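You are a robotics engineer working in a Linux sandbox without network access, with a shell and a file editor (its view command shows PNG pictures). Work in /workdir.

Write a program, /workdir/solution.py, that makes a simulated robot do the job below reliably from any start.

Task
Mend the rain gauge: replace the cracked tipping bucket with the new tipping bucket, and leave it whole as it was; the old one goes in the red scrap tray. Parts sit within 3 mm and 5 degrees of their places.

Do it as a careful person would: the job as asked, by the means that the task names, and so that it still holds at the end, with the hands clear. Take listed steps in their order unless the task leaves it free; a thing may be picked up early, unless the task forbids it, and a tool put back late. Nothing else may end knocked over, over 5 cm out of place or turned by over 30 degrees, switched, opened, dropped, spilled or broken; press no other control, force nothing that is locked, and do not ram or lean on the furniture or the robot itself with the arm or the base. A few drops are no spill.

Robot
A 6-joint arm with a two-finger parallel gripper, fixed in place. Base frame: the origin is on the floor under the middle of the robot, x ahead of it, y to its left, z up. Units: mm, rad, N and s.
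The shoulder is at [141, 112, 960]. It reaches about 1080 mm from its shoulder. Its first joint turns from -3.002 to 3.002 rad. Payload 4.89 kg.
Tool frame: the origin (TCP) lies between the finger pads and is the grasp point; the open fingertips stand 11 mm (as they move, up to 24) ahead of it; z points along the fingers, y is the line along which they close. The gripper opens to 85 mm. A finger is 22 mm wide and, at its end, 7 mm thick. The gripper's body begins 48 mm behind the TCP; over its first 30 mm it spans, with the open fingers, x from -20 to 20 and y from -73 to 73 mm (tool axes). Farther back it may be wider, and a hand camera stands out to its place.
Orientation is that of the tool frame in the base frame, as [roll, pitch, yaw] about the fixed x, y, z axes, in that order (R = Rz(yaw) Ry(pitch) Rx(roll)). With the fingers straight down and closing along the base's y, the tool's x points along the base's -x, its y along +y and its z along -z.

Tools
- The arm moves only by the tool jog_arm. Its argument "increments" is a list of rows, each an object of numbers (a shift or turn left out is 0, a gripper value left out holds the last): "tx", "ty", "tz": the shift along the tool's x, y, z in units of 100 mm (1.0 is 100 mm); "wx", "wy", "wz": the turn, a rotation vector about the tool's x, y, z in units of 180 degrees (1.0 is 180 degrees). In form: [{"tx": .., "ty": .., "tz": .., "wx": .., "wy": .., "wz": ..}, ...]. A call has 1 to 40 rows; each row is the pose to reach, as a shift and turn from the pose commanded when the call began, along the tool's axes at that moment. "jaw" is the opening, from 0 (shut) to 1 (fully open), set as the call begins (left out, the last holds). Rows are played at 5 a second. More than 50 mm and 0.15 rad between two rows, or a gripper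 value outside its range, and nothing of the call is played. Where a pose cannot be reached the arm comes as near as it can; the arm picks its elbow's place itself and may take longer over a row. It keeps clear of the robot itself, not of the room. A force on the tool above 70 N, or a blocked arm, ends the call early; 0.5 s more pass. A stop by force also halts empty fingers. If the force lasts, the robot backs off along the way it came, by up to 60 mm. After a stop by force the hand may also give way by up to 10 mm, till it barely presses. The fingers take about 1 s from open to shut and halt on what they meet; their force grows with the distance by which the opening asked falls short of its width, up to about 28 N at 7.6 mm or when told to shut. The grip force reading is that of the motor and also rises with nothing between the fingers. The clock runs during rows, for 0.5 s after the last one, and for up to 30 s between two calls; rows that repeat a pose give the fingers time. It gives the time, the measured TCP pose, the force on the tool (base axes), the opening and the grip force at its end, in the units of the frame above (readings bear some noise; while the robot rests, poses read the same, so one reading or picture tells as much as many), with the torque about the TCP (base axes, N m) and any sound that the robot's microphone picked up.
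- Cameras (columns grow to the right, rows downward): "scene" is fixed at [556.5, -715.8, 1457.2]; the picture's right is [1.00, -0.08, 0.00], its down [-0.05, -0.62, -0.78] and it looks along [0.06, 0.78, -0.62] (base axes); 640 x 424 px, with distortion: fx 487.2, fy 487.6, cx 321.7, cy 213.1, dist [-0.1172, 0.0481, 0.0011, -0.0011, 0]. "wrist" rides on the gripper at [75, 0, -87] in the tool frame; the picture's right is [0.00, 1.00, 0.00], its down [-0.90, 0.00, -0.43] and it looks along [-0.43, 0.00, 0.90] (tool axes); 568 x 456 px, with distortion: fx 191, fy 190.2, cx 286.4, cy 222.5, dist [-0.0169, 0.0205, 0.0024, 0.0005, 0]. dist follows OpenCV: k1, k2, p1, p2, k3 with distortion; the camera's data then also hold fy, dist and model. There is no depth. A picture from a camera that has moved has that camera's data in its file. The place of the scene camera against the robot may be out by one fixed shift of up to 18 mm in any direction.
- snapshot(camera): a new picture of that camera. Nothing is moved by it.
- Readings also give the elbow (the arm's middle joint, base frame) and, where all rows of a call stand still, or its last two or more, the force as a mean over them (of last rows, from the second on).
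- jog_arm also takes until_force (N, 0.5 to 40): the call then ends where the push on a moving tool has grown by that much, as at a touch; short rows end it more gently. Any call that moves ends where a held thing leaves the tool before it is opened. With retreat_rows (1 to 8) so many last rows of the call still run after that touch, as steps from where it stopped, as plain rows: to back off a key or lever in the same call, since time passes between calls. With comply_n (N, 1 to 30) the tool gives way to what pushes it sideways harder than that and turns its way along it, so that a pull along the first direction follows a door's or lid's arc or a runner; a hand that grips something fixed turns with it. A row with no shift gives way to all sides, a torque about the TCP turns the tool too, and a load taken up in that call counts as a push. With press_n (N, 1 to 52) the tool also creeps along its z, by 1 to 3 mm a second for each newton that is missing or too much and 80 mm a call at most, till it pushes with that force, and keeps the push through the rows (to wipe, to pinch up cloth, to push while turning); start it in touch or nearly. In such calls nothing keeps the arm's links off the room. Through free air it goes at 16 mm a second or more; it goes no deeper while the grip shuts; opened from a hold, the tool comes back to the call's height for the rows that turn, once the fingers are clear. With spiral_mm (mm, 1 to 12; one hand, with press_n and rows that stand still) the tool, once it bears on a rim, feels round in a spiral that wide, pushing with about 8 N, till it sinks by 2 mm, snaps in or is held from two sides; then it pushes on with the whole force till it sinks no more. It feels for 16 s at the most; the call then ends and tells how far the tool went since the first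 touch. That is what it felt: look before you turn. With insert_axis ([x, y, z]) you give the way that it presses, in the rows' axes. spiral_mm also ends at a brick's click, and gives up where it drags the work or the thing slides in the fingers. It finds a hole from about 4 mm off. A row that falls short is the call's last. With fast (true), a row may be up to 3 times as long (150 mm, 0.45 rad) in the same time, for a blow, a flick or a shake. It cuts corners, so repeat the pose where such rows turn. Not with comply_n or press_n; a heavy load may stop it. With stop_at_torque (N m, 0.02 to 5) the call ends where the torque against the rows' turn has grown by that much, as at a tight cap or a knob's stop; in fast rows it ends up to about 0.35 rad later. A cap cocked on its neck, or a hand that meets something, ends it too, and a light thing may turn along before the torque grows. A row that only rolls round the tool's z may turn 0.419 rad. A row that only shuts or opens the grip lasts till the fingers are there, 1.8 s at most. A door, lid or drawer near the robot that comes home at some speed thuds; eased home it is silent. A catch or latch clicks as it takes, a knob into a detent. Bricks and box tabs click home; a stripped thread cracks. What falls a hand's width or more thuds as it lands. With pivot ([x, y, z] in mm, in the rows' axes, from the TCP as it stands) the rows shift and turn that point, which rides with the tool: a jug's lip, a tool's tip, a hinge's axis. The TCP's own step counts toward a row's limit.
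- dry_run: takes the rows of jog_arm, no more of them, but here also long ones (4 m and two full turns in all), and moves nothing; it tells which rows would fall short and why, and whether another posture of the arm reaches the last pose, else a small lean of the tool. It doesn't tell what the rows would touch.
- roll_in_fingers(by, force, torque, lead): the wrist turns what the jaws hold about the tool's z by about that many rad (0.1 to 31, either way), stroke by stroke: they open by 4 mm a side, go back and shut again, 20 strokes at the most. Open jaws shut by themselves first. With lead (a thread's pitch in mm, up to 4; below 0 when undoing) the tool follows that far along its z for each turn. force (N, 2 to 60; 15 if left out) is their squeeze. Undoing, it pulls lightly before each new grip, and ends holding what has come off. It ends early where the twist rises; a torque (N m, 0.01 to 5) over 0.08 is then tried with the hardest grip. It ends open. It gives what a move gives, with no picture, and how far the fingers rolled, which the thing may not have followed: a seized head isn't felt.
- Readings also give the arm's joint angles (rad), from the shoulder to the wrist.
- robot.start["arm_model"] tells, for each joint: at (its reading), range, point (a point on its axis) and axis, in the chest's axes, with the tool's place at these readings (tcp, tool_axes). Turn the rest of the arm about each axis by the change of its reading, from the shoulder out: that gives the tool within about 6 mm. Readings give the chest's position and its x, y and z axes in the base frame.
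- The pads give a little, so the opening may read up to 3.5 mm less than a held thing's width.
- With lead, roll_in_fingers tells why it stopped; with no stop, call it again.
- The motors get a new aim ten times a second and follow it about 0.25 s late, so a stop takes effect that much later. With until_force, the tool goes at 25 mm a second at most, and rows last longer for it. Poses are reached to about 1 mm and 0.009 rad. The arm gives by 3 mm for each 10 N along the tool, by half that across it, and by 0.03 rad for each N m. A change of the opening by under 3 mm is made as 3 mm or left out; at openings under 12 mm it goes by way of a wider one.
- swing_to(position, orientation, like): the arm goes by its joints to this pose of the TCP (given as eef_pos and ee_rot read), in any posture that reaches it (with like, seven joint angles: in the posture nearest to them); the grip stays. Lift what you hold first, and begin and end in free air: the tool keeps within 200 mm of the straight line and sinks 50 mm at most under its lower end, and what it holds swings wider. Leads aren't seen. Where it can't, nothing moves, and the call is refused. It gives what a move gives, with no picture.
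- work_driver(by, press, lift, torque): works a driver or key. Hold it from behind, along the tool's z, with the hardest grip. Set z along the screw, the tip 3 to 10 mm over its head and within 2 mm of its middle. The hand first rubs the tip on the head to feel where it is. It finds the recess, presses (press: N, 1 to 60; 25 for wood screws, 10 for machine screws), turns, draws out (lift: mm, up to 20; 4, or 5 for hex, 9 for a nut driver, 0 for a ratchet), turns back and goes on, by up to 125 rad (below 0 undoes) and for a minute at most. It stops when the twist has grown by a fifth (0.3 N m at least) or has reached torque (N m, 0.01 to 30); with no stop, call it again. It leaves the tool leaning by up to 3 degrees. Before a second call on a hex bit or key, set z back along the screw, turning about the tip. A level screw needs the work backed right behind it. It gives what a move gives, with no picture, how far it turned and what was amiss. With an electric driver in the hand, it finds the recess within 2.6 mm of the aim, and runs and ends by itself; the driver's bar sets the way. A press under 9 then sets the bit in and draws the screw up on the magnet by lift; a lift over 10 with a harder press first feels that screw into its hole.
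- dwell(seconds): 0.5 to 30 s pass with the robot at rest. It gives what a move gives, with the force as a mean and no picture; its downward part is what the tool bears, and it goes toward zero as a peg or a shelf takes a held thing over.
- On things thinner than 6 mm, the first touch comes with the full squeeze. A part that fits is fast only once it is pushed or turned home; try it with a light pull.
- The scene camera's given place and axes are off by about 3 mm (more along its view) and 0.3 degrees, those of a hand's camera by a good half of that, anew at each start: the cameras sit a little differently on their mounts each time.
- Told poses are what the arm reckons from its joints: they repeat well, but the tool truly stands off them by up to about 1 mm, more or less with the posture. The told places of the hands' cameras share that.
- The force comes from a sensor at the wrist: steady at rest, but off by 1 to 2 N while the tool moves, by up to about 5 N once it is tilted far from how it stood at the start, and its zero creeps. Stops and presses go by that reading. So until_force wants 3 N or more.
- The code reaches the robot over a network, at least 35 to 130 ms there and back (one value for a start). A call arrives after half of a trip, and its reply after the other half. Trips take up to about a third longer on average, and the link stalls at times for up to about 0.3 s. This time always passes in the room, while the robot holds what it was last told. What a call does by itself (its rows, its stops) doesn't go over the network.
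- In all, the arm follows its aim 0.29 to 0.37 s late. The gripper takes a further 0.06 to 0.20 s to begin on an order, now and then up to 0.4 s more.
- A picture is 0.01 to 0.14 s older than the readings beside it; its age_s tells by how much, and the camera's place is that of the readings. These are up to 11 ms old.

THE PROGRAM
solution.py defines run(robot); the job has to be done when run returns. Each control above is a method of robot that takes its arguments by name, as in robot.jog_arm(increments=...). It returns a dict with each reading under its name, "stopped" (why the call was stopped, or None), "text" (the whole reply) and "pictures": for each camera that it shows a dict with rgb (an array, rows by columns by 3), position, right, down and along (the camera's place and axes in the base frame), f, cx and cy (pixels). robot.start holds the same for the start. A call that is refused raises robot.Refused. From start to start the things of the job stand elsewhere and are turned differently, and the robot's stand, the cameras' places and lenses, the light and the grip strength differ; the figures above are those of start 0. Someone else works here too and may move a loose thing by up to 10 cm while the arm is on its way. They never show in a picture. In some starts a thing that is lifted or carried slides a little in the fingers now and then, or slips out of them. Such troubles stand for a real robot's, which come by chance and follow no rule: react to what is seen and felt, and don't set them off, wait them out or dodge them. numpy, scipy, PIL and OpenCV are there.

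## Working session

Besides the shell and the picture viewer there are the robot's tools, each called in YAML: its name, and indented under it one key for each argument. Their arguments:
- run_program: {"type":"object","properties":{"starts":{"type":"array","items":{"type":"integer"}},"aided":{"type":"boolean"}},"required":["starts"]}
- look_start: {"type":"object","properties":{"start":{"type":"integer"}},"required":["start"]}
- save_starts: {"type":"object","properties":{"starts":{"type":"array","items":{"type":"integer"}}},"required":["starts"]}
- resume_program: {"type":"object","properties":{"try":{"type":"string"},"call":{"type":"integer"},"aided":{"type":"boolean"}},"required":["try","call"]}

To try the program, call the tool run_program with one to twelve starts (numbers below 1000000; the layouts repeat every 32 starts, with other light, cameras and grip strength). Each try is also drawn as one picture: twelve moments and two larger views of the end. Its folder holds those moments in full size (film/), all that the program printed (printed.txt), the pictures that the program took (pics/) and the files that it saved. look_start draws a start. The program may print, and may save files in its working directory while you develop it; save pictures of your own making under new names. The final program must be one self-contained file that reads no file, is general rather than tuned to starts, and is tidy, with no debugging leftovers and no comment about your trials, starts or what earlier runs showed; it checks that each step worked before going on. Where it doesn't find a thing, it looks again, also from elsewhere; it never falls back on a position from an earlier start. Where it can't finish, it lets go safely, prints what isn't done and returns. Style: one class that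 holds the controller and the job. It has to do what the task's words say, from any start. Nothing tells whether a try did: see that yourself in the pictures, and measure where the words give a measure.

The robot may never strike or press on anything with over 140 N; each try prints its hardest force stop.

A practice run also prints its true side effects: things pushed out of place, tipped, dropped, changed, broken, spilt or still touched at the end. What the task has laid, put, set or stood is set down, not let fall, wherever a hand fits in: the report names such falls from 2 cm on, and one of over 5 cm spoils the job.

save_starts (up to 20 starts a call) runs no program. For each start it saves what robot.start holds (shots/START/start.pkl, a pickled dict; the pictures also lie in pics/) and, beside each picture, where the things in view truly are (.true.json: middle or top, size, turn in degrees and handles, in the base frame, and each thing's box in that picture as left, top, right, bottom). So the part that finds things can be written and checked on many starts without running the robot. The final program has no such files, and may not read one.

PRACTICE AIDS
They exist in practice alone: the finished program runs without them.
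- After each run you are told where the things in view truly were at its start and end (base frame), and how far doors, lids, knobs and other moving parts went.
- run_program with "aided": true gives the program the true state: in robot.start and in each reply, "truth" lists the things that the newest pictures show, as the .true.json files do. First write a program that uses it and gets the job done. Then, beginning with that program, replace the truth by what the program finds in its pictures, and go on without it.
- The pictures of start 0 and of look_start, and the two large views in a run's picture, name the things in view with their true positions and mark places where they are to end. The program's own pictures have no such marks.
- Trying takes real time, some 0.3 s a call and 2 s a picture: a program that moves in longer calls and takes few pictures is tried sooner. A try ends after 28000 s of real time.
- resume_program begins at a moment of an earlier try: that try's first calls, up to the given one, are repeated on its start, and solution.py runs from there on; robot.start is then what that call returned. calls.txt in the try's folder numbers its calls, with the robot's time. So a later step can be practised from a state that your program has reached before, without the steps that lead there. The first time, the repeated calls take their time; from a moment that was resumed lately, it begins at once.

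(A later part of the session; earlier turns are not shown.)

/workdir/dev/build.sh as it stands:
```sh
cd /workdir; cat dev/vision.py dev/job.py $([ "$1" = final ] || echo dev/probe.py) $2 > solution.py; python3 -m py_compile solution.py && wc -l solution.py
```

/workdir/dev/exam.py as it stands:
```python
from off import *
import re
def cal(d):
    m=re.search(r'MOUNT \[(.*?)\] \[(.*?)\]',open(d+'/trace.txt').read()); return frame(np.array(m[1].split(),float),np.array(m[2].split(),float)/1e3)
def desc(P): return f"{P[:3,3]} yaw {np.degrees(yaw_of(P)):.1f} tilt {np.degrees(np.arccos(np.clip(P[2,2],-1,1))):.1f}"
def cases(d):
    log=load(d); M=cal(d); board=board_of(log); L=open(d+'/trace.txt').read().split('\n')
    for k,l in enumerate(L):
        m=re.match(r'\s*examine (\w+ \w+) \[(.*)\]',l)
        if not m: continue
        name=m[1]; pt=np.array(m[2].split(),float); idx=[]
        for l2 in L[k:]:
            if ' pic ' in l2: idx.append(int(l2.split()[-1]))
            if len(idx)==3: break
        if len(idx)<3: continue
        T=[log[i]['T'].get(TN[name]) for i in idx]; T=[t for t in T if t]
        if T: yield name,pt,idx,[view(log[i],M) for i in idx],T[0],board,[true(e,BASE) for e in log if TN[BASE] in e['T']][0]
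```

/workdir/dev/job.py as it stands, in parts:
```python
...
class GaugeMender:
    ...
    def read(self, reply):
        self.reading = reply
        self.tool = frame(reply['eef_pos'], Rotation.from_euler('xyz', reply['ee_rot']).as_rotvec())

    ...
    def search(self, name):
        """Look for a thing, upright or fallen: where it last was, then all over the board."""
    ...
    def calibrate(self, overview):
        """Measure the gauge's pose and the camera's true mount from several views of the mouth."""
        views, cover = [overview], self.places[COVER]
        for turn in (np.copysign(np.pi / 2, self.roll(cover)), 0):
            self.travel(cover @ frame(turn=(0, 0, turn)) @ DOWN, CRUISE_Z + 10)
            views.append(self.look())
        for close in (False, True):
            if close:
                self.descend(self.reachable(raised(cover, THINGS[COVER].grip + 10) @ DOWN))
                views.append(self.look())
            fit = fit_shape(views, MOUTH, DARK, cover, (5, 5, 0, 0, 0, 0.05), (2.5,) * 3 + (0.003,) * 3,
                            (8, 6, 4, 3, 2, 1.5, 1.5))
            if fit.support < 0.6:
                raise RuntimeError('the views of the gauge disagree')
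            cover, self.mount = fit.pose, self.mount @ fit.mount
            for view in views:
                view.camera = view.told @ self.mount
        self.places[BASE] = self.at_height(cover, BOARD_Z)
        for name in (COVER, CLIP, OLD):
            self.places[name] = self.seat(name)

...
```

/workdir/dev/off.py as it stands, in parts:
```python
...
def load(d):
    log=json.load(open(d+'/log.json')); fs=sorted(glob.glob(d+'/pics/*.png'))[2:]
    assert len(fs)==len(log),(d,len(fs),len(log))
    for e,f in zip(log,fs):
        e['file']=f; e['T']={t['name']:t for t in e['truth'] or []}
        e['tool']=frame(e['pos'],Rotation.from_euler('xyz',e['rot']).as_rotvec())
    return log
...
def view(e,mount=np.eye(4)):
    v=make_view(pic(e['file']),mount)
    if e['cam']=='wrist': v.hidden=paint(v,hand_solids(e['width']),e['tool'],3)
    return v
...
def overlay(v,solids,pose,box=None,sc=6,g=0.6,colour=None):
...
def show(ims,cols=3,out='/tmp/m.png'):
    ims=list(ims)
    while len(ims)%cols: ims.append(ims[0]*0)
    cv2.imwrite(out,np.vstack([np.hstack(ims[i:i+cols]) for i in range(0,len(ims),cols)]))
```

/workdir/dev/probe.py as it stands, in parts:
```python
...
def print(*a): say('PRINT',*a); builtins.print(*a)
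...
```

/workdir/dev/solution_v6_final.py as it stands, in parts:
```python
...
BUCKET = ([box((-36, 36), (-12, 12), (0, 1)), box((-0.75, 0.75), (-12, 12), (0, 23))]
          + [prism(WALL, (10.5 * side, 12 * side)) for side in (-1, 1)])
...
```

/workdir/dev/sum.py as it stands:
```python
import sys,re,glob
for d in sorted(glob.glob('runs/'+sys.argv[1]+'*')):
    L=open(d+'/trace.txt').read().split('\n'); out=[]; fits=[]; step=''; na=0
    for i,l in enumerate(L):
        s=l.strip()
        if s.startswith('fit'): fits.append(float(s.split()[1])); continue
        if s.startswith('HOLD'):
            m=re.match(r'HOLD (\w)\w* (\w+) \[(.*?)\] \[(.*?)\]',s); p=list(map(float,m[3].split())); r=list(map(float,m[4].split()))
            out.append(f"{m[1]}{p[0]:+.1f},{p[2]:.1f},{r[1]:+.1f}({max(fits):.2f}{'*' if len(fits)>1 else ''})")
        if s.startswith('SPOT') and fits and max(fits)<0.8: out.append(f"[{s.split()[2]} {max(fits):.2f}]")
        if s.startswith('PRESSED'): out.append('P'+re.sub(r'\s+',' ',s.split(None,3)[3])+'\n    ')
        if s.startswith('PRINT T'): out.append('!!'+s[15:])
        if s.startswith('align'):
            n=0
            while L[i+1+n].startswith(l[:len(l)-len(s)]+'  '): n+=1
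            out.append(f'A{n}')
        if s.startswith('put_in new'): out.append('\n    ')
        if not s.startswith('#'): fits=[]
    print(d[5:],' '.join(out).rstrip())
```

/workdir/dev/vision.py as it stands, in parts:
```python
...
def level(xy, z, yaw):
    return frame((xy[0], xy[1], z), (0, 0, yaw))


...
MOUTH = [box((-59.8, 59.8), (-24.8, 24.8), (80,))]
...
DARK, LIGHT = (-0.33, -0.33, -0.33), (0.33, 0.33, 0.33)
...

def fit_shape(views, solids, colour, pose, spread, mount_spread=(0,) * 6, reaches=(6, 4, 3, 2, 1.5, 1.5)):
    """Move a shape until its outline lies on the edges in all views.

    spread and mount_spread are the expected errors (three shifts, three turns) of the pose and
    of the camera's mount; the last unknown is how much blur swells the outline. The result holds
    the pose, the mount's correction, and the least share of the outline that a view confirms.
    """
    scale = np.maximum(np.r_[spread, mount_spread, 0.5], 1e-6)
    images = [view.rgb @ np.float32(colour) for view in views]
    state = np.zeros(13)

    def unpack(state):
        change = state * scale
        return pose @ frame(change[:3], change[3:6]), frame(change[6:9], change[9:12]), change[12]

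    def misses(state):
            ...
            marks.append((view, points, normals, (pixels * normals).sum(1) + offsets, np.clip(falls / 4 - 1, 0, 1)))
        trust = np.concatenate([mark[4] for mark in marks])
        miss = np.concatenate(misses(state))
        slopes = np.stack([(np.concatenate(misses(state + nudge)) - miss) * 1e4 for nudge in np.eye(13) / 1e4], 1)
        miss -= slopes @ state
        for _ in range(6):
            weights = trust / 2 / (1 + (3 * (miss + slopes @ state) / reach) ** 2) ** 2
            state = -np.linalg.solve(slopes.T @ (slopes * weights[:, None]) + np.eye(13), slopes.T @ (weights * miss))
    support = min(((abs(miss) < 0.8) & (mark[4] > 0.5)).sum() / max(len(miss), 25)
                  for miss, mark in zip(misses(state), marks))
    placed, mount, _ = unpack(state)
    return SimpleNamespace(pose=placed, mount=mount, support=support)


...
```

View /tmp/m.png

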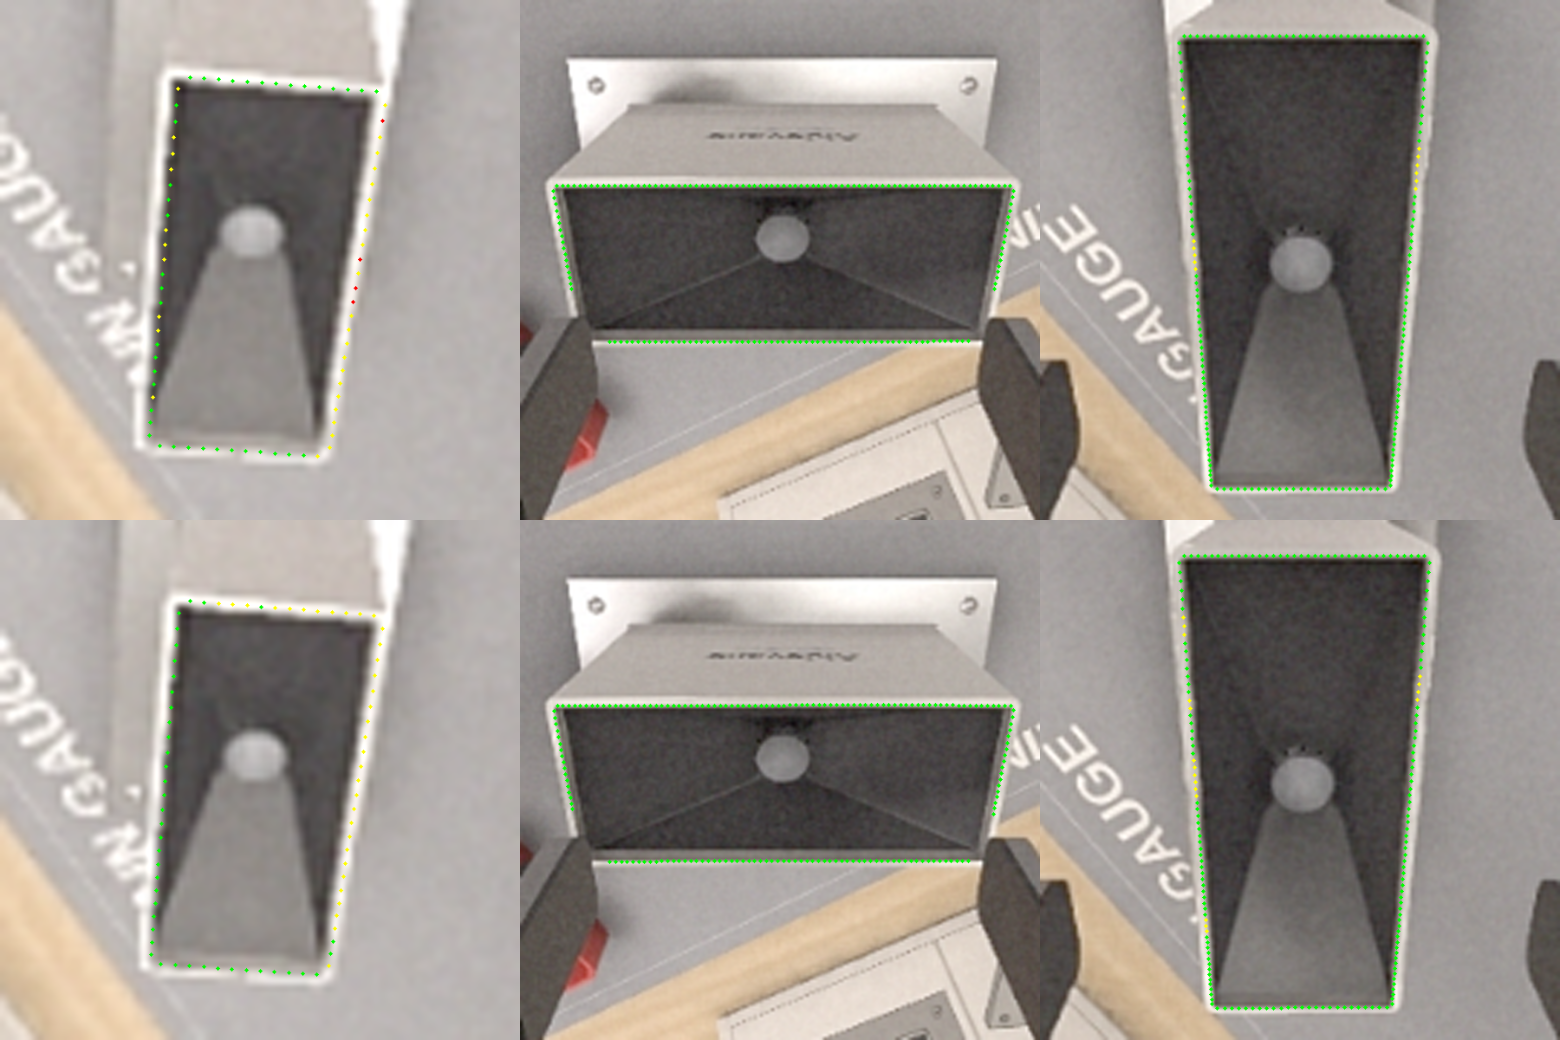

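```bash
cd /workdir; python3 - <<'E'
v=open('dev/vision.py').read(); j=open('dev/job.py').read()
def rep(s,a,b):
    assert s.count(a)==1,(a,s.count(a)); return s.replace(a,b)
v=rep(v,"def fit_shape(views, solids, colour, pose, spread, mount_spread=(0,) * 6, reaches=(6, 4, 3, 2, 1.5, 1.5)):",
 "def fit_shape(views, solids, colour, pose, spread, mount_spread=(0,) * 6, reaches=(6, 4, 3, 2, 1.5, 1.5), slack=0.8):")
v=rep(v,"""    the pose, the mount's correction, and the least share of the outline that a view confirms.
""","""    the pose, the mount's correction, and the least share of the outline that a view confirms
    to within slack pixels.
""")
v=rep(v,"((abs(miss) < 0.8) & (mark[4] > 0.5))","((abs(miss) < slack) & (mark[4] > 0.5))")
j=rep(j,"""                            (8, 6, 4, 3, 2, 1.5, 1.5))
            if fit.support < 0.6:""","""                            (8, 6, 4, 3, 2, 2, 2), slack=2)
            if fit.support < 0.6:""")
open('dev/vision.py','w').write(v); open('dev/job.py','w').write(j)
E
cat > /tmp/x.py <<'E'
from exam import *
from multiprocessing import Pool
def job(d):
    try:
        log=load(d); L=open(d+'/trace.txt').read().split('\n')
    except Exception: return []
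    out=[]
    for k,l in enumerate(L):
        if l.strip().startswith('calibrate'):
            idx=[[int(x.split()[-1]) for x in L[:k] if ' pic ' in x][-1]]+[int(x.split()[-1]) for x in L[k:k+12] if ' pic ' in x][:3]
            ok='MOUNT' in ''.join(L[k:k+13])
            m=re.search(r'<(.*?),(.*?),(.*?) y(.*?) ',L[k-1]); P0=level((float(m[1]),float(m[2])),754.4,np.radians(float(m[4])))
            r=[]
            for reaches,slack in (((8,6,4,3,2,1.5,1.5),0.8),((8,6,4,3,2,2,2),2),((8,6,4,3,2,1.5,1.5),1.5)):
                P,M,s=P0,np.eye(4),[]
                for n in ((3,4) if ok else (3,)):
                    f=fit_shape([view(log[i],M) for i in idx[:n]],MOUTH,DARK,P,(5,5,0,0,0,0.05),(2.5,)*3+(0.003,)*3,reaches,slack)
                    P,M=f.pose,M@f.mount; s.append(f.support)
                r.append((min(s),P,M))
            out.append((r[0][0],f"{d} {r[0][0]:.2f} {r[1][0]:.2f} {r[2][0]:.2f} dP {norm(r[0][1][:3,3]-r[1][1][:3,3]):.2f} dM {norm(r[0][2][:3,3]-r[1][2][:3,3]):.2f}"))
    return out
if __name__=='__main__':
    with Pool(2) as p: R=sum(p.map(job,sorted(glob.glob('runs/01[7-9]_*')+glob.glob('runs/02[0-35]_*'))),[])
    R.sort(); print(len(R)); print('\n'.join(r[1] for r in R[:22]))
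E
OMP_NUM_THREADS=1 PYTHONPATH=$PYTHONPATH:dev timeout 570 python3 /tmp/x.py
```

```text
75
runs/017_start32 0.00 0.00 0.00 dP 0.00 dM 0.00
runs/017_start33 0.00 0.00 0.00 dP 0.03 dM 0.28
runs/017_start34 0.00 0.00 0.00 dP 1.75 dM 1.59
runs/017_start35 0.00 0.00 0.00 dP 0.09 dM 0.16
runs/017_start36 0.00 0.00 0.00 dP 2.17 dM 0.54
runs/017_start37 0.00 0.00 0.00 dP 0.43 dM 0.32
runs/017_start39 0.00 0.00 0.00 dP 0.00 dM 0.00
runs/017_start40 0.00 0.00 0.00 dP 0.01 dM 0.01
runs/017_start41 0.00 0.00 0.00 dP 0.03 dM 0.14
runs/017_start42 0.00 0.00 0.00 dP 0.02 dM 0.03
runs/017_start43 0.00 0.00 0.00 dP 0.11 dM 0.41
runs/017_start38 0.00 0.00 0.00 dP 0.10 dM 0.09
runs/017_start42 0.08 0.08 0.08 dP 0.03 dM 0.02
runs/025_start208 0.33 1.00 1.00 dP 0.03 dM 0.29
runs/025_start208 0.37 1.00 1.00 dP 0.05 dM 0.42
runs/025_start208 0.61 1.00 1.00 dP 0.04 dM 0.33
runs/019_start53 0.63 0.98 0.96 dP 0.02 dM 0.17
runs/020_start53 0.66 0.99 0.97 dP 0.02 dM 0.14
runs/025_start207 0.72 0.99 0.99 dP 0.03 dM 0.14
runs/019_start50 0.75 0.97 0.91 dP 0.07 dM 0.30
runs/022_start57 0.76 1.00 0.99 dP 0.07 dM 0.24
runs/025_start202 0.81 0.99 1.00 dP 0.01 dM 0.14
```

```bash
cd /workdir; sed -i 's/(8, 6, 4, 3, 2, 2, 2), slack=2)/(8, 6, 4, 3, 2, 1.5, 1.5), slack=1.5)/' dev/job.py; grep -n 'slack' dev/job.py; python3 dev/sum.py 025 | cut -c1-330; sh dev/build.sh
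```

```text
348:                            (8, 6, 4, 3, 2, 1.5, 1.5), slack=1.5)
025_start202 f-0.5,59.6,+0.3(1.00) f-0.6,59.7,+0.3(1.00) p+0.2,31.8,-0.4(0.92) p+0.0,32.0,-0.2(0.99) c-0.5,35.4,+1.1(0.99) c-0.1,35.2,+1.1(1.00) c+0.1,34.7,+1.5(1.00) 
     [bucket 0.64] n+0.3,36.8,+0.2(0.97) n+0.2,37.0,-0.1(0.77*) n+0.1,37.3,-0.1(0.99) n+0.2,37.5,+0.4(0.89) A1 p-0.0,32.6,+0.1(0.91) p-0.2,32.8,+0.1(0.97) p-0.3,32.8,-0.1(0.94) p-0.2,32.7,-0.4(0.95) A2 PTrue gap -0.1 [-0.3 0.3 10.3]
     f-0.1,58.2,-0.1(1.00) f+0.1,58.3,+0.0(1.00) f+0.2,58.4,+0.1(1.00) f+0.3,58.4,+0.1(1.00) A2 PTrue gap -0.9 [-0.8 1. 20.6]
     !!gauge is mended.
025_start203 f-0.2,59.6,-0.0(1.00) f-0.3,59.6,-0.1(1.00) p+0.3,32.4,+0.0(0.99) p+0.3,32.5,+0.3(0.97) c+0.5,35.4,+0.8(0.95) c+0.9,34.8,+1.2(0.95) c+1.1,34.1,+1.7(0.95) 
     [bucket 0.75] n-0.2,36.0,-0.1(0.97) n-0.2,36.0,-0.1(0.65*) n-0.4,36.2,+0.1(1.00) n-0.5,36.5,+0.2(0.97) A1 p+0.1,32.8,-0.2(0.99) p-0.2,33.2,-0.1(0.99) p-0.4,33.3,-0.3(1.00) p-0.4,33.3,-0.5(0.98) A1 PTrue gap -0.4 [-0.4 1.3 13.8]
     f-0.3,59.1,+0.1(1.00) f-0.4,59.1,+0.1(1.00) f-0.5,59.1,+0.1(1.00) f-0.6,59.0,+0.0(1.00) A1 PTrue gap -0.8 [-4.3 2.1 25.5]
     !!gauge is mended.
025_start204 f-0.2,59.0,+0.1(1.00) f-0.6,58.9,-0.1(1.00) p+0.2,32.1,+0.1(0.92) p-0.0,32.3,+0.1(0.92) c+0.7,35.5,+1.3(1.00) c+1.0,35.4,+0.9(1.00) c+1.5,37.2,+1.4(0.99) 
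     n-0.5,35.8,+0.0(1.00) n-0.5,35.8,+0.0(0.73*) n-0.6,36.0,+0.0(1.00) n-0.6,36.3,+0.3(0.91) A1 p-0.1,32.5,-0.1(0.92) p-0.3,32.6,-0.1(0.93) p-0.5,32.6,-0.4(0.98) p-0.3,32.6,-0.3(0.94) A1 PTrue gap -0.3 [-0.8 1.8 7. ]
     f-0.2,58.4,-0.2(1.00) !!the funnel cover slipped out of the fingers. f-10.8,72.5,-15.2(1.00) f-11.0,72.6,-15.2(1.00) f-0.1,59.1,-0.1(1.00) f-0.3,59.2,-0.2(1.00) f-0.4,59.0,-0.3(1.00) f-0.5,59.0,-0.3(1.00) A5 PTrue gap -0.9 [-2.2 2.5 19.4]
     !!gauge is mended.
025_start205 f+0.6,59.0,+0.4(1.00) f+0.5,59.0,+0.3(1.00) p-0.0,32.3,+0.3(0.94) p-0.1,32.3,+0.3(0.95) c+0.4,34.9,+1.2(1.00) c+0.7,34.7,+1.0(1.00) c+0.8,34.3,+1.2(1.00) 
     [bucket 0.74] n+0.3,36.1,-0.2(1.00) n+0.3,36.0,-0.1(0.99) n+0.3,35.9,-0.2(1.00) n+0.4,35.8,+0.1(0.99) A1 p+0.5,33.3,+0.2(0.97) p+0.6,33.2,+0.1(0.97) p+0.5,33.2,-0.0(0.97) p+0.7,33.1,-0.1(0.93) A5 PTrue gap -0.5 [-1.9 1.4 13.3]
     f-0.5,58.8,-0.0(1.00) f-0.6,58.8,-0.1(1.00) f-0.6,58.7,-0.1(1.00) f-0.6,58.7,-0.1(1.00) A1 PTrue gap -0.6 [-3.5 1.7 22.7]
     !!gauge is mended.
025_start206 f+0.2,59.6,+0.1(1.00) f+0.0,59.6,-0.0(1.00) p+0.3,31.9,-0.4(0.97) p+0.2,32.2,-0.0(0.86) c+0.6,35.0,+0.8(0.96) c+0.9,34.5,+0.8(0.97) c+1.2,34.1,+1.4(0.99) 
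     [bucket 0.76] n+0.6,36.6,-0.1(0.97) n+0.5,36.8,-0.1(0.99) n+0.4,36.8,+0.2(0.95) n+0.4,36.9,+0.3(0.92) A4 p+0.2,32.3,-0.0(0.93) p+0.0,32.5,-0.2(0.98) p-0.2,32.5,-0.4(0.95) p-0.1,32.4,-0.7(0.95) A1 PTrue gap -0.1 [-1.9 -3. 13. ]
     f-0.4,59.2,+0.1(1.00) f-0.5,59.2,-0.0(1.00) f-0.6,59.1,-0.1(1.00) f-0.7,59.1,-0.1(1.00) A2 PTrue gap -0.8 [-0.2 -0.3 18.2]
     !!gauge is mended.
1223 solution.pyTraceback (most recent call last):
  File "/workdir/dev/sum.py", line 9, in <module>
    out.append(f"{m[1]}{p[0]:+.1f},{p[2]:.1f},{r[1]:+.1f}({max(fits):.2f}{'*' if len(fits)>1 else ''})")
                                                           ~~~^^^^^^
ValueError: max() iterable argument is empty
```

run_program:
  starts: [214,215,216,217,218,219,220,221,222,223,224,225]
  aided: true

```text
start 214: the program ran to its end; ended at 276 s after 167 calls; force stops 0; side effects: none; picture: runs/026_start214/film.png
truly, at the start (base frame, mm): rain gauge base middle [305.0, 656.0, 757.0], turned -103.0 degrees; new tipping bucket middle [253.0, 451.0, 749.0], turned -146.0 degrees; funnel cover middle [305.0, 656.0, 794.0], turned -103.0 degrees; scrap top [505.0, 600.0, 742.0], turned -62.0 degrees; blue plug middle [474.0, 200.0, 736.0], turned 0.0 degrees; red plug middle [513.0, 172.0, 736.0], turned 0.0 degrees; yellow plug middle [552.0, 200.0, 736.0], turned 0.0 degrees; green plug middle [591.0, 170.0, 735.0], turned 0.0 degrees
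truly, at the end (base frame, mm): rain gauge base middle [305.0, 656.0, 757.0], turned -103.0 degrees; funnel cover middle [305.0, 656.0, 794.0], turned -103.0 degrees; cracked tipping bucket middle [504.0, 601.0, 753.0], turned -60.0 degrees; scrap top [505.0, 600.0, 742.0], turned -62.0 degrees; grey kit board middle [398.0, 675.0, 734.0], turned -90.0 degrees; red scrap tray middle [505.0, 600.0, 753.0], turned -62.0 degrees; leaflet middle [713.0, 690.0, 863.0], turned -88.0 degrees
The rain gauge is mended.

start 215: the program ran to its end; ended at 313 s after 180 calls; force stops 0; side effects: none; picture: runs/026_start215/film.png
truly, at the start (base frame, mm): rain gauge base middle [705.0, -494.0, 757.0], turned 153.0 degrees; new tipping bucket middle [522.0, -344.0, 749.0], turned 138.0 degrees; funnel cover middle [705.0, -494.0, 794.0], turned 153.0 degrees; scrap top [465.0, -538.0, 742.0], turned 180.0 degrees
truly, at the end (base frame, mm): rain gauge base middle [705.0, -494.0, 757.0], turned 153.0 degrees; funnel cover middle [705.0, -494.0, 794.0], turned 153.0 degrees; cracked tipping bucket middle [466.0, -538.0, 753.0], turned -180.0 degrees; scrap top [465.0, -538.0, 742.0], turned -180.0 degrees; grey kit board middle [725.0, -448.0, 734.0], turned -180.0 degrees; leaflet middle [767.0, -770.0, 863.0], turned 177.0 degrees; red scrap tray middle [465.0, -538.0, 753.0], turned -180.0 degrees
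Trouble: the new bucket is no longer where it was.
The rain gauge is mended.

start 216: the program ran to its end; ended at 287 s after 166 calls; force stops 0; side effects: none; picture: runs/026_start216/film.png
truly, at the start (base frame, mm): rain gauge base middle [727.0, -492.0, 757.0], turned 128.0 degrees; new tipping bucket middle [459.0, -370.0, 749.0], turned -118.0 degrees; funnel cover middle [727.0, -492.0, 794.0], turned 128.0 degrees; scrap top [446.0, -510.0, 742.0], turned 47.0 degrees; red scrap tray middle [446.0, -510.0, 753.0], turned 47.0 degrees; blue plug middle [200.0, -574.0, 736.0], turned -90.0 degrees
truly, at the end (base frame, mm): rain gauge base middle [727.0, -492.0, 757.0], turned 128.0 degrees; funnel cover middle [727.0, -492.0, 794.0], turned 128.0 degrees; cracked tipping bucket middle [446.0, -510.0, 753.0], turned 48.0 degrees; scrap top [446.0, -510.0, 742.0], turned 47.0 degrees; grey kit board middle [675.0, -498.0, 734.0], turned 180.0 degrees; red scrap tray middle [446.0, -510.0, 753.0], turned 47.0 degrees; leaflet middle [684.0, -815.0, 863.0], turned -177.0 degrees
The rain gauge is mended.

start 217: the program ran to its end; ended at 269 s after 158 calls; force stops 0; side effects: none; picture: runs/026_start217/film.png
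truly, at the start (base frame, mm): rain gauge base middle [455.0, 704.0, 757.0], turned -90.0 degrees; new tipping bucket middle [256.0, 434.0, 749.0], turned -168.0 degrees; funnel cover middle [455.0, 704.0, 794.0], turned -90.0 degrees; scrap top [482.0, 405.0, 742.0], turned -90.0 degrees
truly, at the end (base frame, mm): rain gauge base middle [455.0, 704.0, 757.0], turned -90.0 degrees; funnel cover middle [455.0, 704.0, 794.0], turned -90.0 degrees; cracked tipping bucket middle [483.0, 406.0, 753.0], turned -90.0 degrees; scrap top [482.0, 405.0, 742.0], turned -90.0 degrees; grey kit board middle [391.0, 665.0, 734.0], turned -90.0 degrees; leaflet middle [718.0, 739.0, 863.0], turned -85.0 degrees; red scrap tray middle [482.0, 405.0, 753.0], turned -90.0 degrees
The rain gauge is mended.

start 218: the program ran to its end; ended at 296 s after 170 calls; force stops 0; side effects: none; picture: runs/026_start218/film.png
truly, at the start (base frame, mm): rain gauge base middle [358.0, 767.0, 757.0], turned -51.0 degrees; new tipping bucket middle [351.0, 539.0, 749.0], turned -132.0 degrees; funnel cover middle [358.0, 767.0, 794.0], turned -51.0 degrees; scrap top [489.0, 510.0, 742.0], turned -90.0 degrees; red scrap tray middle [489.0, 510.0, 753.0], turned -90.0 degrees; grey kit board middle [398.0, 770.0, 734.0], turned -90.0 degrees
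truly, at the end (base frame, mm): rain gauge base middle [358.0, 767.0, 757.0], turned -51.0 degrees; funnel cover middle [358.0, 767.0, 794.0], turned -51.0 degrees; grey kit board middle [398.0, 770.0, 734.0], turned -90.0 degrees; red scrap tray middle [489.0, 510.0, 753.0], turned -90.0 degrees; leaflet middle [720.0, 824.0, 863.0], turned -94.0 degrees
The rain gauge is mended.

start 219: the program ran to its end; ended at 321 s after 165 calls; force stops 0; side effects: none; picture: runs/026_start219/film.png
truly, at the start (base frame, mm): rain gauge base middle [406.0, 824.0, 757.0], turned -111.0 degrees; new tipping bucket middle [491.0, 676.0, 749.0], turned 28.0 degrees; funnel cover middle [406.0, 824.0, 794.0], turned -111.0 degrees; scrap top [450.0, 539.0, 742.0], turned 117.0 degrees
truly, at the end (base frame, mm): rain gauge base middle [406.0, 824.0, 757.0], turned -111.0 degrees; funnel cover middle [406.0, 824.0, 794.0], turned -111.0 degrees; grey kit board middle [398.0, 725.0, 734.0], turned -90.0 degrees; red scrap tray middle [450.0, 539.0, 753.0], turned 117.0 degrees; leaflet middle [719.0, 675.0, 863.0], turned -97.0 degrees; thumb nut middle [568.0, 1170.0, 737.0], turned -90.0 degrees; shield roof middle [495.0, 1198.0, 738.0], turned -90.0 degrees
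Trouble: the new bucket slipped out of the fingers.
The rain gauge is mended.

start 220: the program ran to its end; ended at 316 s after 178 calls; force stops 0; side effects: none; picture: runs/026_start220/film.png
truly, at the start (base frame, mm): rain gauge base middle [397.0, 839.0, 757.0], turned -70.0 degrees; new tipping bucket middle [294.0, 678.0, 749.0], turned 134.0 degrees; funnel cover middle [397.0, 839.0, 794.0], turned -70.0 degrees; scrap top [487.0, 628.0, 742.0], turned -20.0 degrees; red plug middle [513.0, 272.0, 736.0], turned 0.0 degrees; blue plug middle [474.0, 300.0, 736.0], turned 0.0 degrees; yellow plug middle [552.0, 300.0, 736.0], turned 0.0 degrees; green plug middle [591.0, 270.0, 735.0], turned 0.0 degrees; logger switch middle [677.0, 40.0, 815.0], slid to 0.0 (shut 0.0, open 22.0)
truly, at the end (base frame, mm): rain gauge base middle [397.0, 840.0, 757.0], turned -70.0 degrees; funnel cover middle [397.0, 840.0, 794.0], turned -70.0 degrees; cracked tipping bucket middle [488.0, 629.0, 753.0], turned 162.0 degrees; grey kit board middle [397.0, 750.0, 734.0], turned -90.0 degrees; red scrap tray middle [487.0, 628.0, 753.0], turned -20.0 degrees; leaflet middle [705.0, 748.0, 863.0], turned -87.0 degrees
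truly, parts that move: logger switch slides from 0 (shut) to 22 (open) mm: 0 at the start, 0 to 0 on the way, 0 at the end
Trouble: the funnel cover is no longer where it was.
The rain gauge is mended.

start 221: the program ran to its end; ended at 274 s after 163 calls; force stops 0; side effects: none; picture: runs/026_start221/film.png
truly, at the start (base frame, mm): rain gauge base middle [742.0, -581.0, 757.0], turned -177.0 degrees; new tipping bucket middle [679.0, -455.0, 749.0], turned -26.0 degrees; funnel cover middle [742.0, -581.0, 794.0], turned -177.0 degrees; scrap top [565.0, -638.0, 742.0], turned 180.0 degrees; blue plug middle [350.0, -624.0, 736.0], turned -90.0 degrees; red plug middle [322.0, -663.0, 736.0], turned -90.0 degrees; yellow plug middle [350.0, -702.0, 736.0], turned -90.0 degrees
truly, at the end (base frame, mm): rain gauge base middle [742.0, -581.0, 757.0], turned -177.0 degrees; funnel cover middle [742.0, -581.0, 794.0], turned -177.0 degrees; cracked tipping bucket middle [565.0, -638.0, 753.0], turned 180.0 degrees; scrap top [565.0, -638.0, 742.0], turned -180.0 degrees; grey kit board middle [825.0, -548.0, 734.0], turned -180.0 degrees; red scrap tray middle [565.0, -638.0, 753.0], turned -180.0 degrees; leaflet middle [736.0, -856.0, 863.0], turned 180.0 degrees; blue plug middle [350.0, -624.0, 736.0], turned -90.0 degrees
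The rain gauge is mended.

start 222: the program ran to its end; ended at 318 s after 186 calls; force stops 0; side effects: none; picture: runs/026_start222/film.png
truly, at the start (base frame, mm): rain gauge base middle [645.0, -514.0, 757.0], turned -151.0 degrees; new tipping bucket middle [446.0, -427.0, 749.0], turned 17.0 degrees; funnel cover middle [645.0, -514.0, 794.0], turned -151.0 degrees; scrap top [465.0, -538.0, 742.0], turned 180.0 degrees
truly, at the end (base frame, mm): rain gauge base middle [645.0, -514.0, 757.0], turned -151.0 degrees; funnel cover middle [645.0, -514.0, 794.0], turned -151.0 degrees; cracked tipping bucket middle [467.0, -538.0, 753.0], turned -180.0 degrees; scrap top [465.0, -538.0, 742.0], turned -180.0 degrees; grey kit board middle [725.0, -448.0, 734.0], turned -180.0 degrees; red scrap tray middle [465.0, -538.0, 753.0], turned -180.0 degrees; leaflet middle [787.0, -753.0, 863.0], turned -178.0 degrees; blue plug middle [250.0, -524.0, 736.0], turned -90.0 degrees; yellow plug middle [250.0, -602.0, 736.0], turned -90.0 degrees
Trouble: the funnel cover slipped out of the fingers.
The rain gauge is mended.

start 223: the program ran to its end; ended at 613 s after 234 calls; force stops 0; side effects: none; picture: runs/026_start223/film.png
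truly, at the start (base frame, mm): rain gauge base middle [758.0, -445.0, 757.0], turned -133.0 degrees; new tipping bucket middle [677.0, -599.0, 749.0], turned 34.0 degrees; funnel cover middle [758.0, -445.0, 794.0], turned -133.0 degrees; scrap top [465.0, -588.0, 742.0], turned 180.0 degrees; blue plug middle [250.0, -574.0, 736.0], turned -90.0 degrees; red plug middle [222.0, -613.0, 736.0], turned -90.0 degrees; yellow plug middle [250.0, -652.0, 736.0], turned -90.0 degrees; green plug middle [220.0, -691.0, 735.0], turned -90.0 degrees; red scrap tray middle [465.0, -588.0, 753.0], turned 180.0 degrees; logger switch middle [-10.0, -777.0, 815.0], slid to 0.0 (shut 0.0, open 22.0)
truly, at the end (base frame, mm): rain gauge base middle [758.0, -445.0, 757.0], turned -133.0 degrees; new tipping bucket middle [649.0, -585.0, 749.0], turned 35.0 degrees; pivot clip middle [615.0, -557.0, 761.0], turned -148.0 degrees; funnel cover middle [545.0, -408.0, 778.0], turned 17.0 degrees; cracked tipping bucket middle [466.0, -588.0, 753.0], turned 0.0 degrees; scrap top [465.0, -588.0, 742.0], turned -180.0 degrees; grey kit board middle [725.0, -498.0, 734.0], turned -180.0 degrees; red scrap tray middle [465.0, -588.0, 753.0], turned -180.0 degrees; leaflet middle [681.0, -808.0, 863.0], turned 175.0 degrees; blue plug middle [250.0, -574.0, 736.0], turned -90.0 degrees; yellow plug middle [250.0, -652.0, 736.0], turned -90.0 degrees; red plug middle [222.0, -613.0, 736.0], turned -90.0 degrees; green plug middle [220.0, -691.0, 735.0], turned -90.0 degrees
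truly, parts that move: logger switch slides from 0 (shut) to 22 (open) mm: 0 at the start, 0 to 0 on the way, 0 at the end
Trouble: the cracked bucket slipped out of the fingers.
Trouble: the way to the new bucket is blocked.
Trouble: the way to the new bucket is blocked.
Trouble: the way to the new bucket is blocked.
Trouble: the way to the new bucket is blocked.
Trouble: the way to the new bucket is blocked.
Trouble: the way to the new bucket is blocked.
Trouble: the way to the new bucket is blocked.
Not done: put in the new bucket and the pivot clip; put back the funnel cover.

start 224: the program ran to its end; ended at 279 s after 162 calls; force stops 0; side effects: none; picture: runs/026_start224/film.png
truly, at the start (base frame, mm): rain gauge base middle [607.0, 126.0, 757.0], turned -69.0 degrees; new tipping bucket middle [759.0, -230.0, 749.0], turned -40.0 degrees; funnel cover middle [607.0, 126.0, 794.0], turned -69.0 degrees; scrap top [742.0, 1.0, 742.0], turned -173.0 degrees; grey kit board middle [617.0, 16.0, 734.0], turned -45.0 degrees; red scrap tray middle [742.0, 1.0, 753.0], turned -173.0 degrees
truly, at the end (base frame, mm): rain gauge base middle [607.0, 126.0, 757.0], turned -69.0 degrees; funnel cover middle [607.0, 126.0, 794.0], turned -69.0 degrees; cracked tipping bucket middle [743.0, 2.0, 753.0], turned 6.0 degrees; scrap top [742.0, 1.0, 742.0], turned -173.0 degrees; grey kit board middle [617.0, 16.0, 734.0], turned -45.0 degrees; red scrap tray middle [742.0, 1.0, 753.0], turned -173.0 degrees; leaflet middle [814.0, 277.0, 863.0], turned -54.0 degrees; thumb nut middle [423.0, 451.0, 737.0], turned -45.0 degrees; shield roof middle [351.0, 419.0, 738.0], turned -45.0 degrees
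The rain gauge is mended.

start 225: the program ran to its end; ended at 283 s after 167 calls; force stops 0; side effects: none; picture: runs/026_start225/film.png
truly, at the start (base frame, mm): rain gauge base middle [748.0, -488.0, 757.0], turned 162.0 degrees; new tipping bucket middle [608.0, -557.0, 749.0], turned 72.0 degrees; funnel cover middle [748.0, -488.0, 794.0], turned 162.0 degrees; scrap top [398.0, -542.0, 742.0], turned -180.0 degrees; blue plug middle [200.0, -524.0, 736.0], turned -90.0 degrees; red scrap tray middle [398.0, -542.0, 753.0], turned -180.0 degrees; red plug middle [172.0, -563.0, 736.0], turned -90.0 degrees; yellow plug middle [200.0, -602.0, 736.0], turned -90.0 degrees; green plug middle [170.0, -641.0, 735.0], turned -90.0 degrees
truly, at the end (base frame, mm): rain gauge base middle [748.0, -488.0, 757.0], turned 162.0 degrees; funnel cover middle [748.0, -488.0, 794.0], turned 162.0 degrees; cracked tipping bucket middle [399.0, -542.0, 753.0], turned 180.0 degrees; grey kit board middle [658.0, -451.0, 734.0], turned -180.0 degrees; leaflet middle [674.0, -762.0, 863.0], turned 177.0 degrees; red scrap tray middle [398.0, -542.0, 753.0], turned -180.0 degrees; thumb nut middle [1120.0, -618.0, 737.0], turned 180.0 degrees; shield roof middle [1148.0, -545.0, 738.0], turned 180.0 degrees
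The rain gauge is mended.
```

```bash
cd /workdir; grep -v -E '  fit|pic [0-9]' runs/026_start223/trace.txt | grep -v -E '^\s*#[0-9]+ t=.*[0-9]  $' | grep -v HOLD | cut -c1-200 | head -90
```

```text
survey
  SPOT funnel cover <758.1,-441.5,754.4 y47.5 t0.0> TRUE [758.0, -445.0, 794.0] z[754.0, 834.0] y-133.0 t0
  calibrate view
    GAP -0.1
  MOUNT [-1.43  1.04  0.06] [-1.3   0.44  2.08] <759.0,-444.3,754.4 y47.4 t0.0> TRUE [758.0, -445.0, 794.0] z[754.0, 834.0] y-133.0 t0 board <726.1,-497.5,738.0 y0.0 t0.0>
  SPOT scrap tray <466.8,-590.8,738.0 y0.0 t0.0> TRUE [465.0, -588.0, 753.0] z[738.0, 768.0] y180.0 t0
  SPOT new bucket <742.2,-410.0,738.0 y46.9 t0.0> TRUE [677.0, -599.0, 749.0] z[738.0, 761.0] y34.0 t0
take_off funnel cover
  pick funnel cover
    find funnel cover
      SPOT funnel cover <759.0,-444.4,754.4 y47.4 t0.0> TRUE [758.0, -445.0, 794.0] z[754.0, 834.0] y-133.0 t0
    GAP 0.2
    SPOT funnel cover <759.0,-444.3,754.4 y47.4 t0.0> TRUE [758.0, -445.0, 794.0] z[754.0, 834.0] y-133.0 t0
    grip funnel cover 54
      #16 t=43.7 <758.8,-444.6,826.1 y47.5 t0.2v> e=[-0.21 -0.2  -0.36] F=[0.0, 0.1, -1.8] w=54.0 g=37.0  ['heard: pop']
  put_down <546.1,-407.5,738.0 y-162.6 t0.0>
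    GAP -0.1 foot [-116.55  182.1    -0.52]
    #22 t=59.9 <546.0,-407.1,796.5 y-162.8 t0.2v> e=[ 0.16  0.57 11.18] F=[-0.5, -0.2, 0.3] w=54.0 g=37.2 STOP 
    GAP 11.2 foot [-116.51  181.98  -17.22]
    let_go 738.0
  find funnel cover
    SPOT funnel cover <546.3,-407.3,738.0 y-162.7 t0.0> TRUE [545.0, -408.0, 778.0] z[738.0, 818.0] y17.0 t0
take_off pivot clip
  pick pivot clip
    find pivot clip
      SPOT pivot clip <758.8,-444.7,760.0 y47.8 t0.0> TRUE [758.0, -445.0, 781.0] z[760.0, 802.0] y-133.0 t0
    GAP 0.0
    SPOT pivot clip <759.0,-444.5,760.0 y47.1 t0.0> TRUE [758.0, -445.0, 781.0] z[760.0, 802.0] y-133.0 t0
    grip pivot clip 46
      #36 t=86.6 <758.4,-444.6,806.2 y47.6 t0.3v> e=[-0.45  0.16  0.2 ] F=[-0.5, 0.1, -1.3] w=45.9 g=36.4  ['heard: pop']
  put_down <651.1,-587.5,738.0 y47.8 t0.0>
    GAP 0.4 foot [-178.98  -17.14   -5.63]
    #42 t=98.2 <650.8,-587.7,782.8 y47.6 t0.2v> e=[-0.36 -0.52 23.97] F=[-0.2, -0.1, 0.3] w=45.9 g=37.0 STOP 
    GAP 24.0 foot [-179.06  -17.35  -10.03]
    let_go 738.0
  find pivot clip
    SPOT pivot clip <652.9,-590.5,738.0 y45.3 t0.0> TRUE [652.0, -591.0, 760.0] z[738.0, 782.0] y-134.0 t2
scrap_old
  pick cracked bucket
    find cracked bucket
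      SPOT cracked bucket <758.6,-444.5,768.0 y47.2 t0.0> TRUE [758.0, -445.0, 779.0] z[768.0, 791.0] y-133.0 t0
    GAP 0.4
    SPOT cracked bucket <758.7,-444.4,768.0 y47.6 t0.0> TRUE [758.0, -445.0, 779.0] z[768.0, 791.0] y-133.0 t0
    grip cracked bucket 24
  find scrap tray
    #59 t=124.7 <622.3,-512.9,835.0 y109.1 t0.2v> e=[155.46  77.89   0.06] F=[-0.3, 0.1, -0.7] w=0.0 g=30.7 STOP ['stopped in row 11: the held thing left the tool; the commanded pose is now the measur
PRINT Trouble: the cracked bucket slipped out of the fingers.
recover
  search cracked bucket
    examine cracked bucket [ 657.39 -490.4   750.7 ]
    EXAMINED cracked bucket True <658.8,-494.3,738.0 y97.7 t0.0> TRUE [658.0, -495.0, 749.0] z[738.0, 761.0] y-83.0 t0
scrap_old
  pick cracked bucket
    find cracked bucket
      SPOT cracked bucket <658.5,-495.2,738.0 y97.3 t0.0> TRUE [658.0, -495.0, 749.0] z[738.0, 761.0] y-83.0 t0
    GAP -0.2
    SPOT cracked bucket <658.3,-495.0,738.0 y97.7 t0.0> TRUE [658.0, -495.0, 749.0] z[738.0, 761.0] y-83.0 t0
    grip cracked bucket 24
  find scrap tray
    SPOT scrap tray <466.6,-587.6,738.0 y0.0 t0.0> TRUE [465.0, -588.0, 753.0] z[738.0, 768.0] y180.0 t0
  put_down <466.6,-587.6,738.0 y180.0 t0.0> 742.0
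    GAP -0.2 foot [-303.4   118.05  -10.23]
    #86 t=183.6 <466.7,-587.6,778.8 y-180.0 t1.6v> e=[-0.06  0.07 14.37] F=[0.2, -0.9, -0.2] w=24.1 g=37.5 STOP 
    GAP 14.4 foot [-303.24  118.46  -23.63]
    let_go 742.0
  SPOT cracked bucket <468.9,-587.9,738.0 y0.3 t0.0> TRUE [466.0, -588.0, 753.0] z[742.0, 765.0] y0.0 t0
  find scrap tray
    SPOT scrap tray <465.9,-587.7,738.0 y0.0 t0.0> TRUE [465.0, -588.0, 753.0] z[738.0, 768.0] y-180.0 t0
put_in new bucket pivot clip
  pick new bucket
    find new bucket
      SPOT new bucket None TRUE [677.0, -599.0, 749.0] z[738.0, 761.0] y34.0 t0
      search new bucket
        examine new bucket [ 768.71 -372.77  750.7 ]
        EXAMINED new bucket False <742.2,-410.0,738.0 y-133.1 t0.0> TRUE [677.0, -599.0, 749.0] z[738.0, 761.0] y34.0 t0
        examine new bucket [ 624.39 -382.54  750.7 ]
        EXAMINED new bucket False <742.2,-410.0,738.0 y-133.1 t0.0> TRUE [677.0, -599.0, 749.0] z[738.0, 761.0] y34.0 t0
        examine new bucket [ 679.82 -586.53  750.7 ]
        EXAMINED new bucket True <677.9,-598.3,738.0 y-145.6 t0.0> TRUE [677.0, -599.0, 749.0] z[738.0, 761.0] y34.0 t0
      SPOT new bucket <678.3,-598.2,738.0 y34.3 t0.0> TRUE [677.0, -599.0, 749.0] z[738.0, 761.0] y34.0 t0
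    #122 t=282.3 <678.5,-598.5,802.2 y-145.4 t0.1v> e=[ 0.24 -0.33 28.7 ] F=[0.2, 0.1, 0.2] w=44.8 g=0.1 STOP 
    GAP 28.7
PRINT Trouble: the way to the new bucket is blocked.
recover
  search new bucket
    examine new bucket [ 676.15 -599.97  750.7 ]
    EXAMINED new bucket True <677.9,-598.3,738.0 y-145.7 t0.0> TRUE [677.0, -599.0, 749.0] z[738.0, 761.0] y34.0 t0
put_in new bucket pivot clip
  pick new bucket
    find new bucket
```

View /workdir/runs/026_start223/film.png

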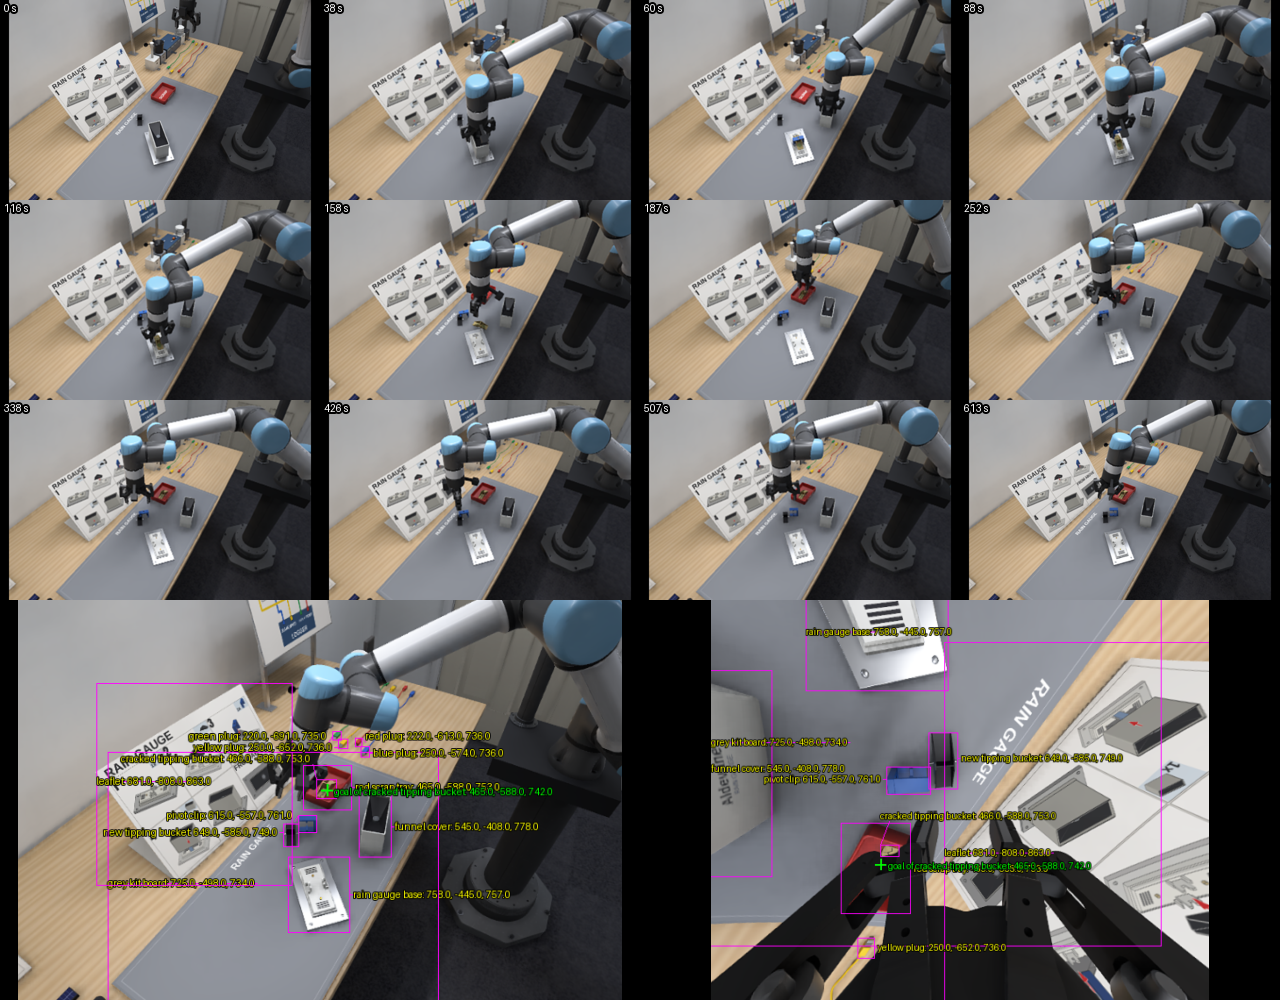

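```bash
cd /workdir; grep -B3 'SPOT new bucket <742' runs/026_start223/trace.txt | cut -c1-150; cat > /tmp/x.py <<'E'
from exam import *
d='runs/026_start223'; log=load(d); M=cal(d)
v=view(log[0],M)
a=overlay(v,BUCKET,level((742.2,-410),738,np.radians(46.9)),box=[150,60,450,360],sc=3,colour=DARK)
b=overlay(v,BUCKET,level((742.2,-410),738,np.radians(46.9)),colour=DARK)
show([a,b],2)
E
PYTHONPATH=$PYTHONPATH:dev python3 /tmp/x.py; for f in runs/02[0-356]_*/trace.txt; do grep -m1 'SPOT new' $f | python3 -c "
import sys,re
l=sys.stdin.read(); m=re.search(r'<(.*?),(.*?),.*TRUE \[(.*?), (.*?),',l)
if not m: print('$f',l.strip()[:60])
elif abs(float(m[1])-float(m[3]))+abs(float(m[2])-float(m[4]))>10: print('$f','FALSE',l.strip())
"; done
```

```text
  MOUNT [-1.43  1.04  0.06] [-1.3   0.44  2.08] <759.0,-444.3,754.4 y47.4 t0.0> TRUE [758.0, -445.0, 794.0] z[754.0, 834.0] y-133.0 t0 board <726.1,-4
  SPOT scrap tray <466.8,-590.8,738.0 y0.0 t0.0> TRUE [465.0, -588.0, 753.0] z[738.0, 768.0] y180.0 t0
    fit 0.79 <742.2,-410.0,738.0 y46.9 t0.0>
  SPOT new bucket <742.2,-410.0,738.0 y46.9 t0.0> TRUE [677.0, -599.0, 749.0] z[738.0, 761.0] y34.0 t0
runs/020_start49/trace.txt SPOT new bucket None TRUE [476.0, 696.0, 749.0] z[738.0, 761
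runs/020_start50/trace.txt SPOT new bucket None TRUE [486.0, 774.0, 749.0] z[738.0, 761
runs/022_start49/trace.txt SPOT new bucket None TRUE [476.0, 696.0, 749.0] z[738.0, 761
runs/023_start63/trace.txt SPOT new bucket None TRUE [677.0, -599.0, 749.0] z[738.0, 76
runs/023_start64/trace.txt SPOT new bucket None TRUE [759.0, -230.0, 749.0] z[738.0, 76
runs/025_start209/trace.txt SPOT new bucket None TRUE [476.0, 696.0, 749.0] z[738.0, 761
runs/025_start210/trace.txt SPOT new bucket None TRUE [486.0, 774.0, 749.0] z[738.0, 761
runs/026_start223/trace.txt FALSE SPOT new bucket <742.2,-410.0,738.0 y46.9 t0.0> TRUE [677.0, -599.0, 749.0] z[738.0, 761.0] y34.0 t0
```

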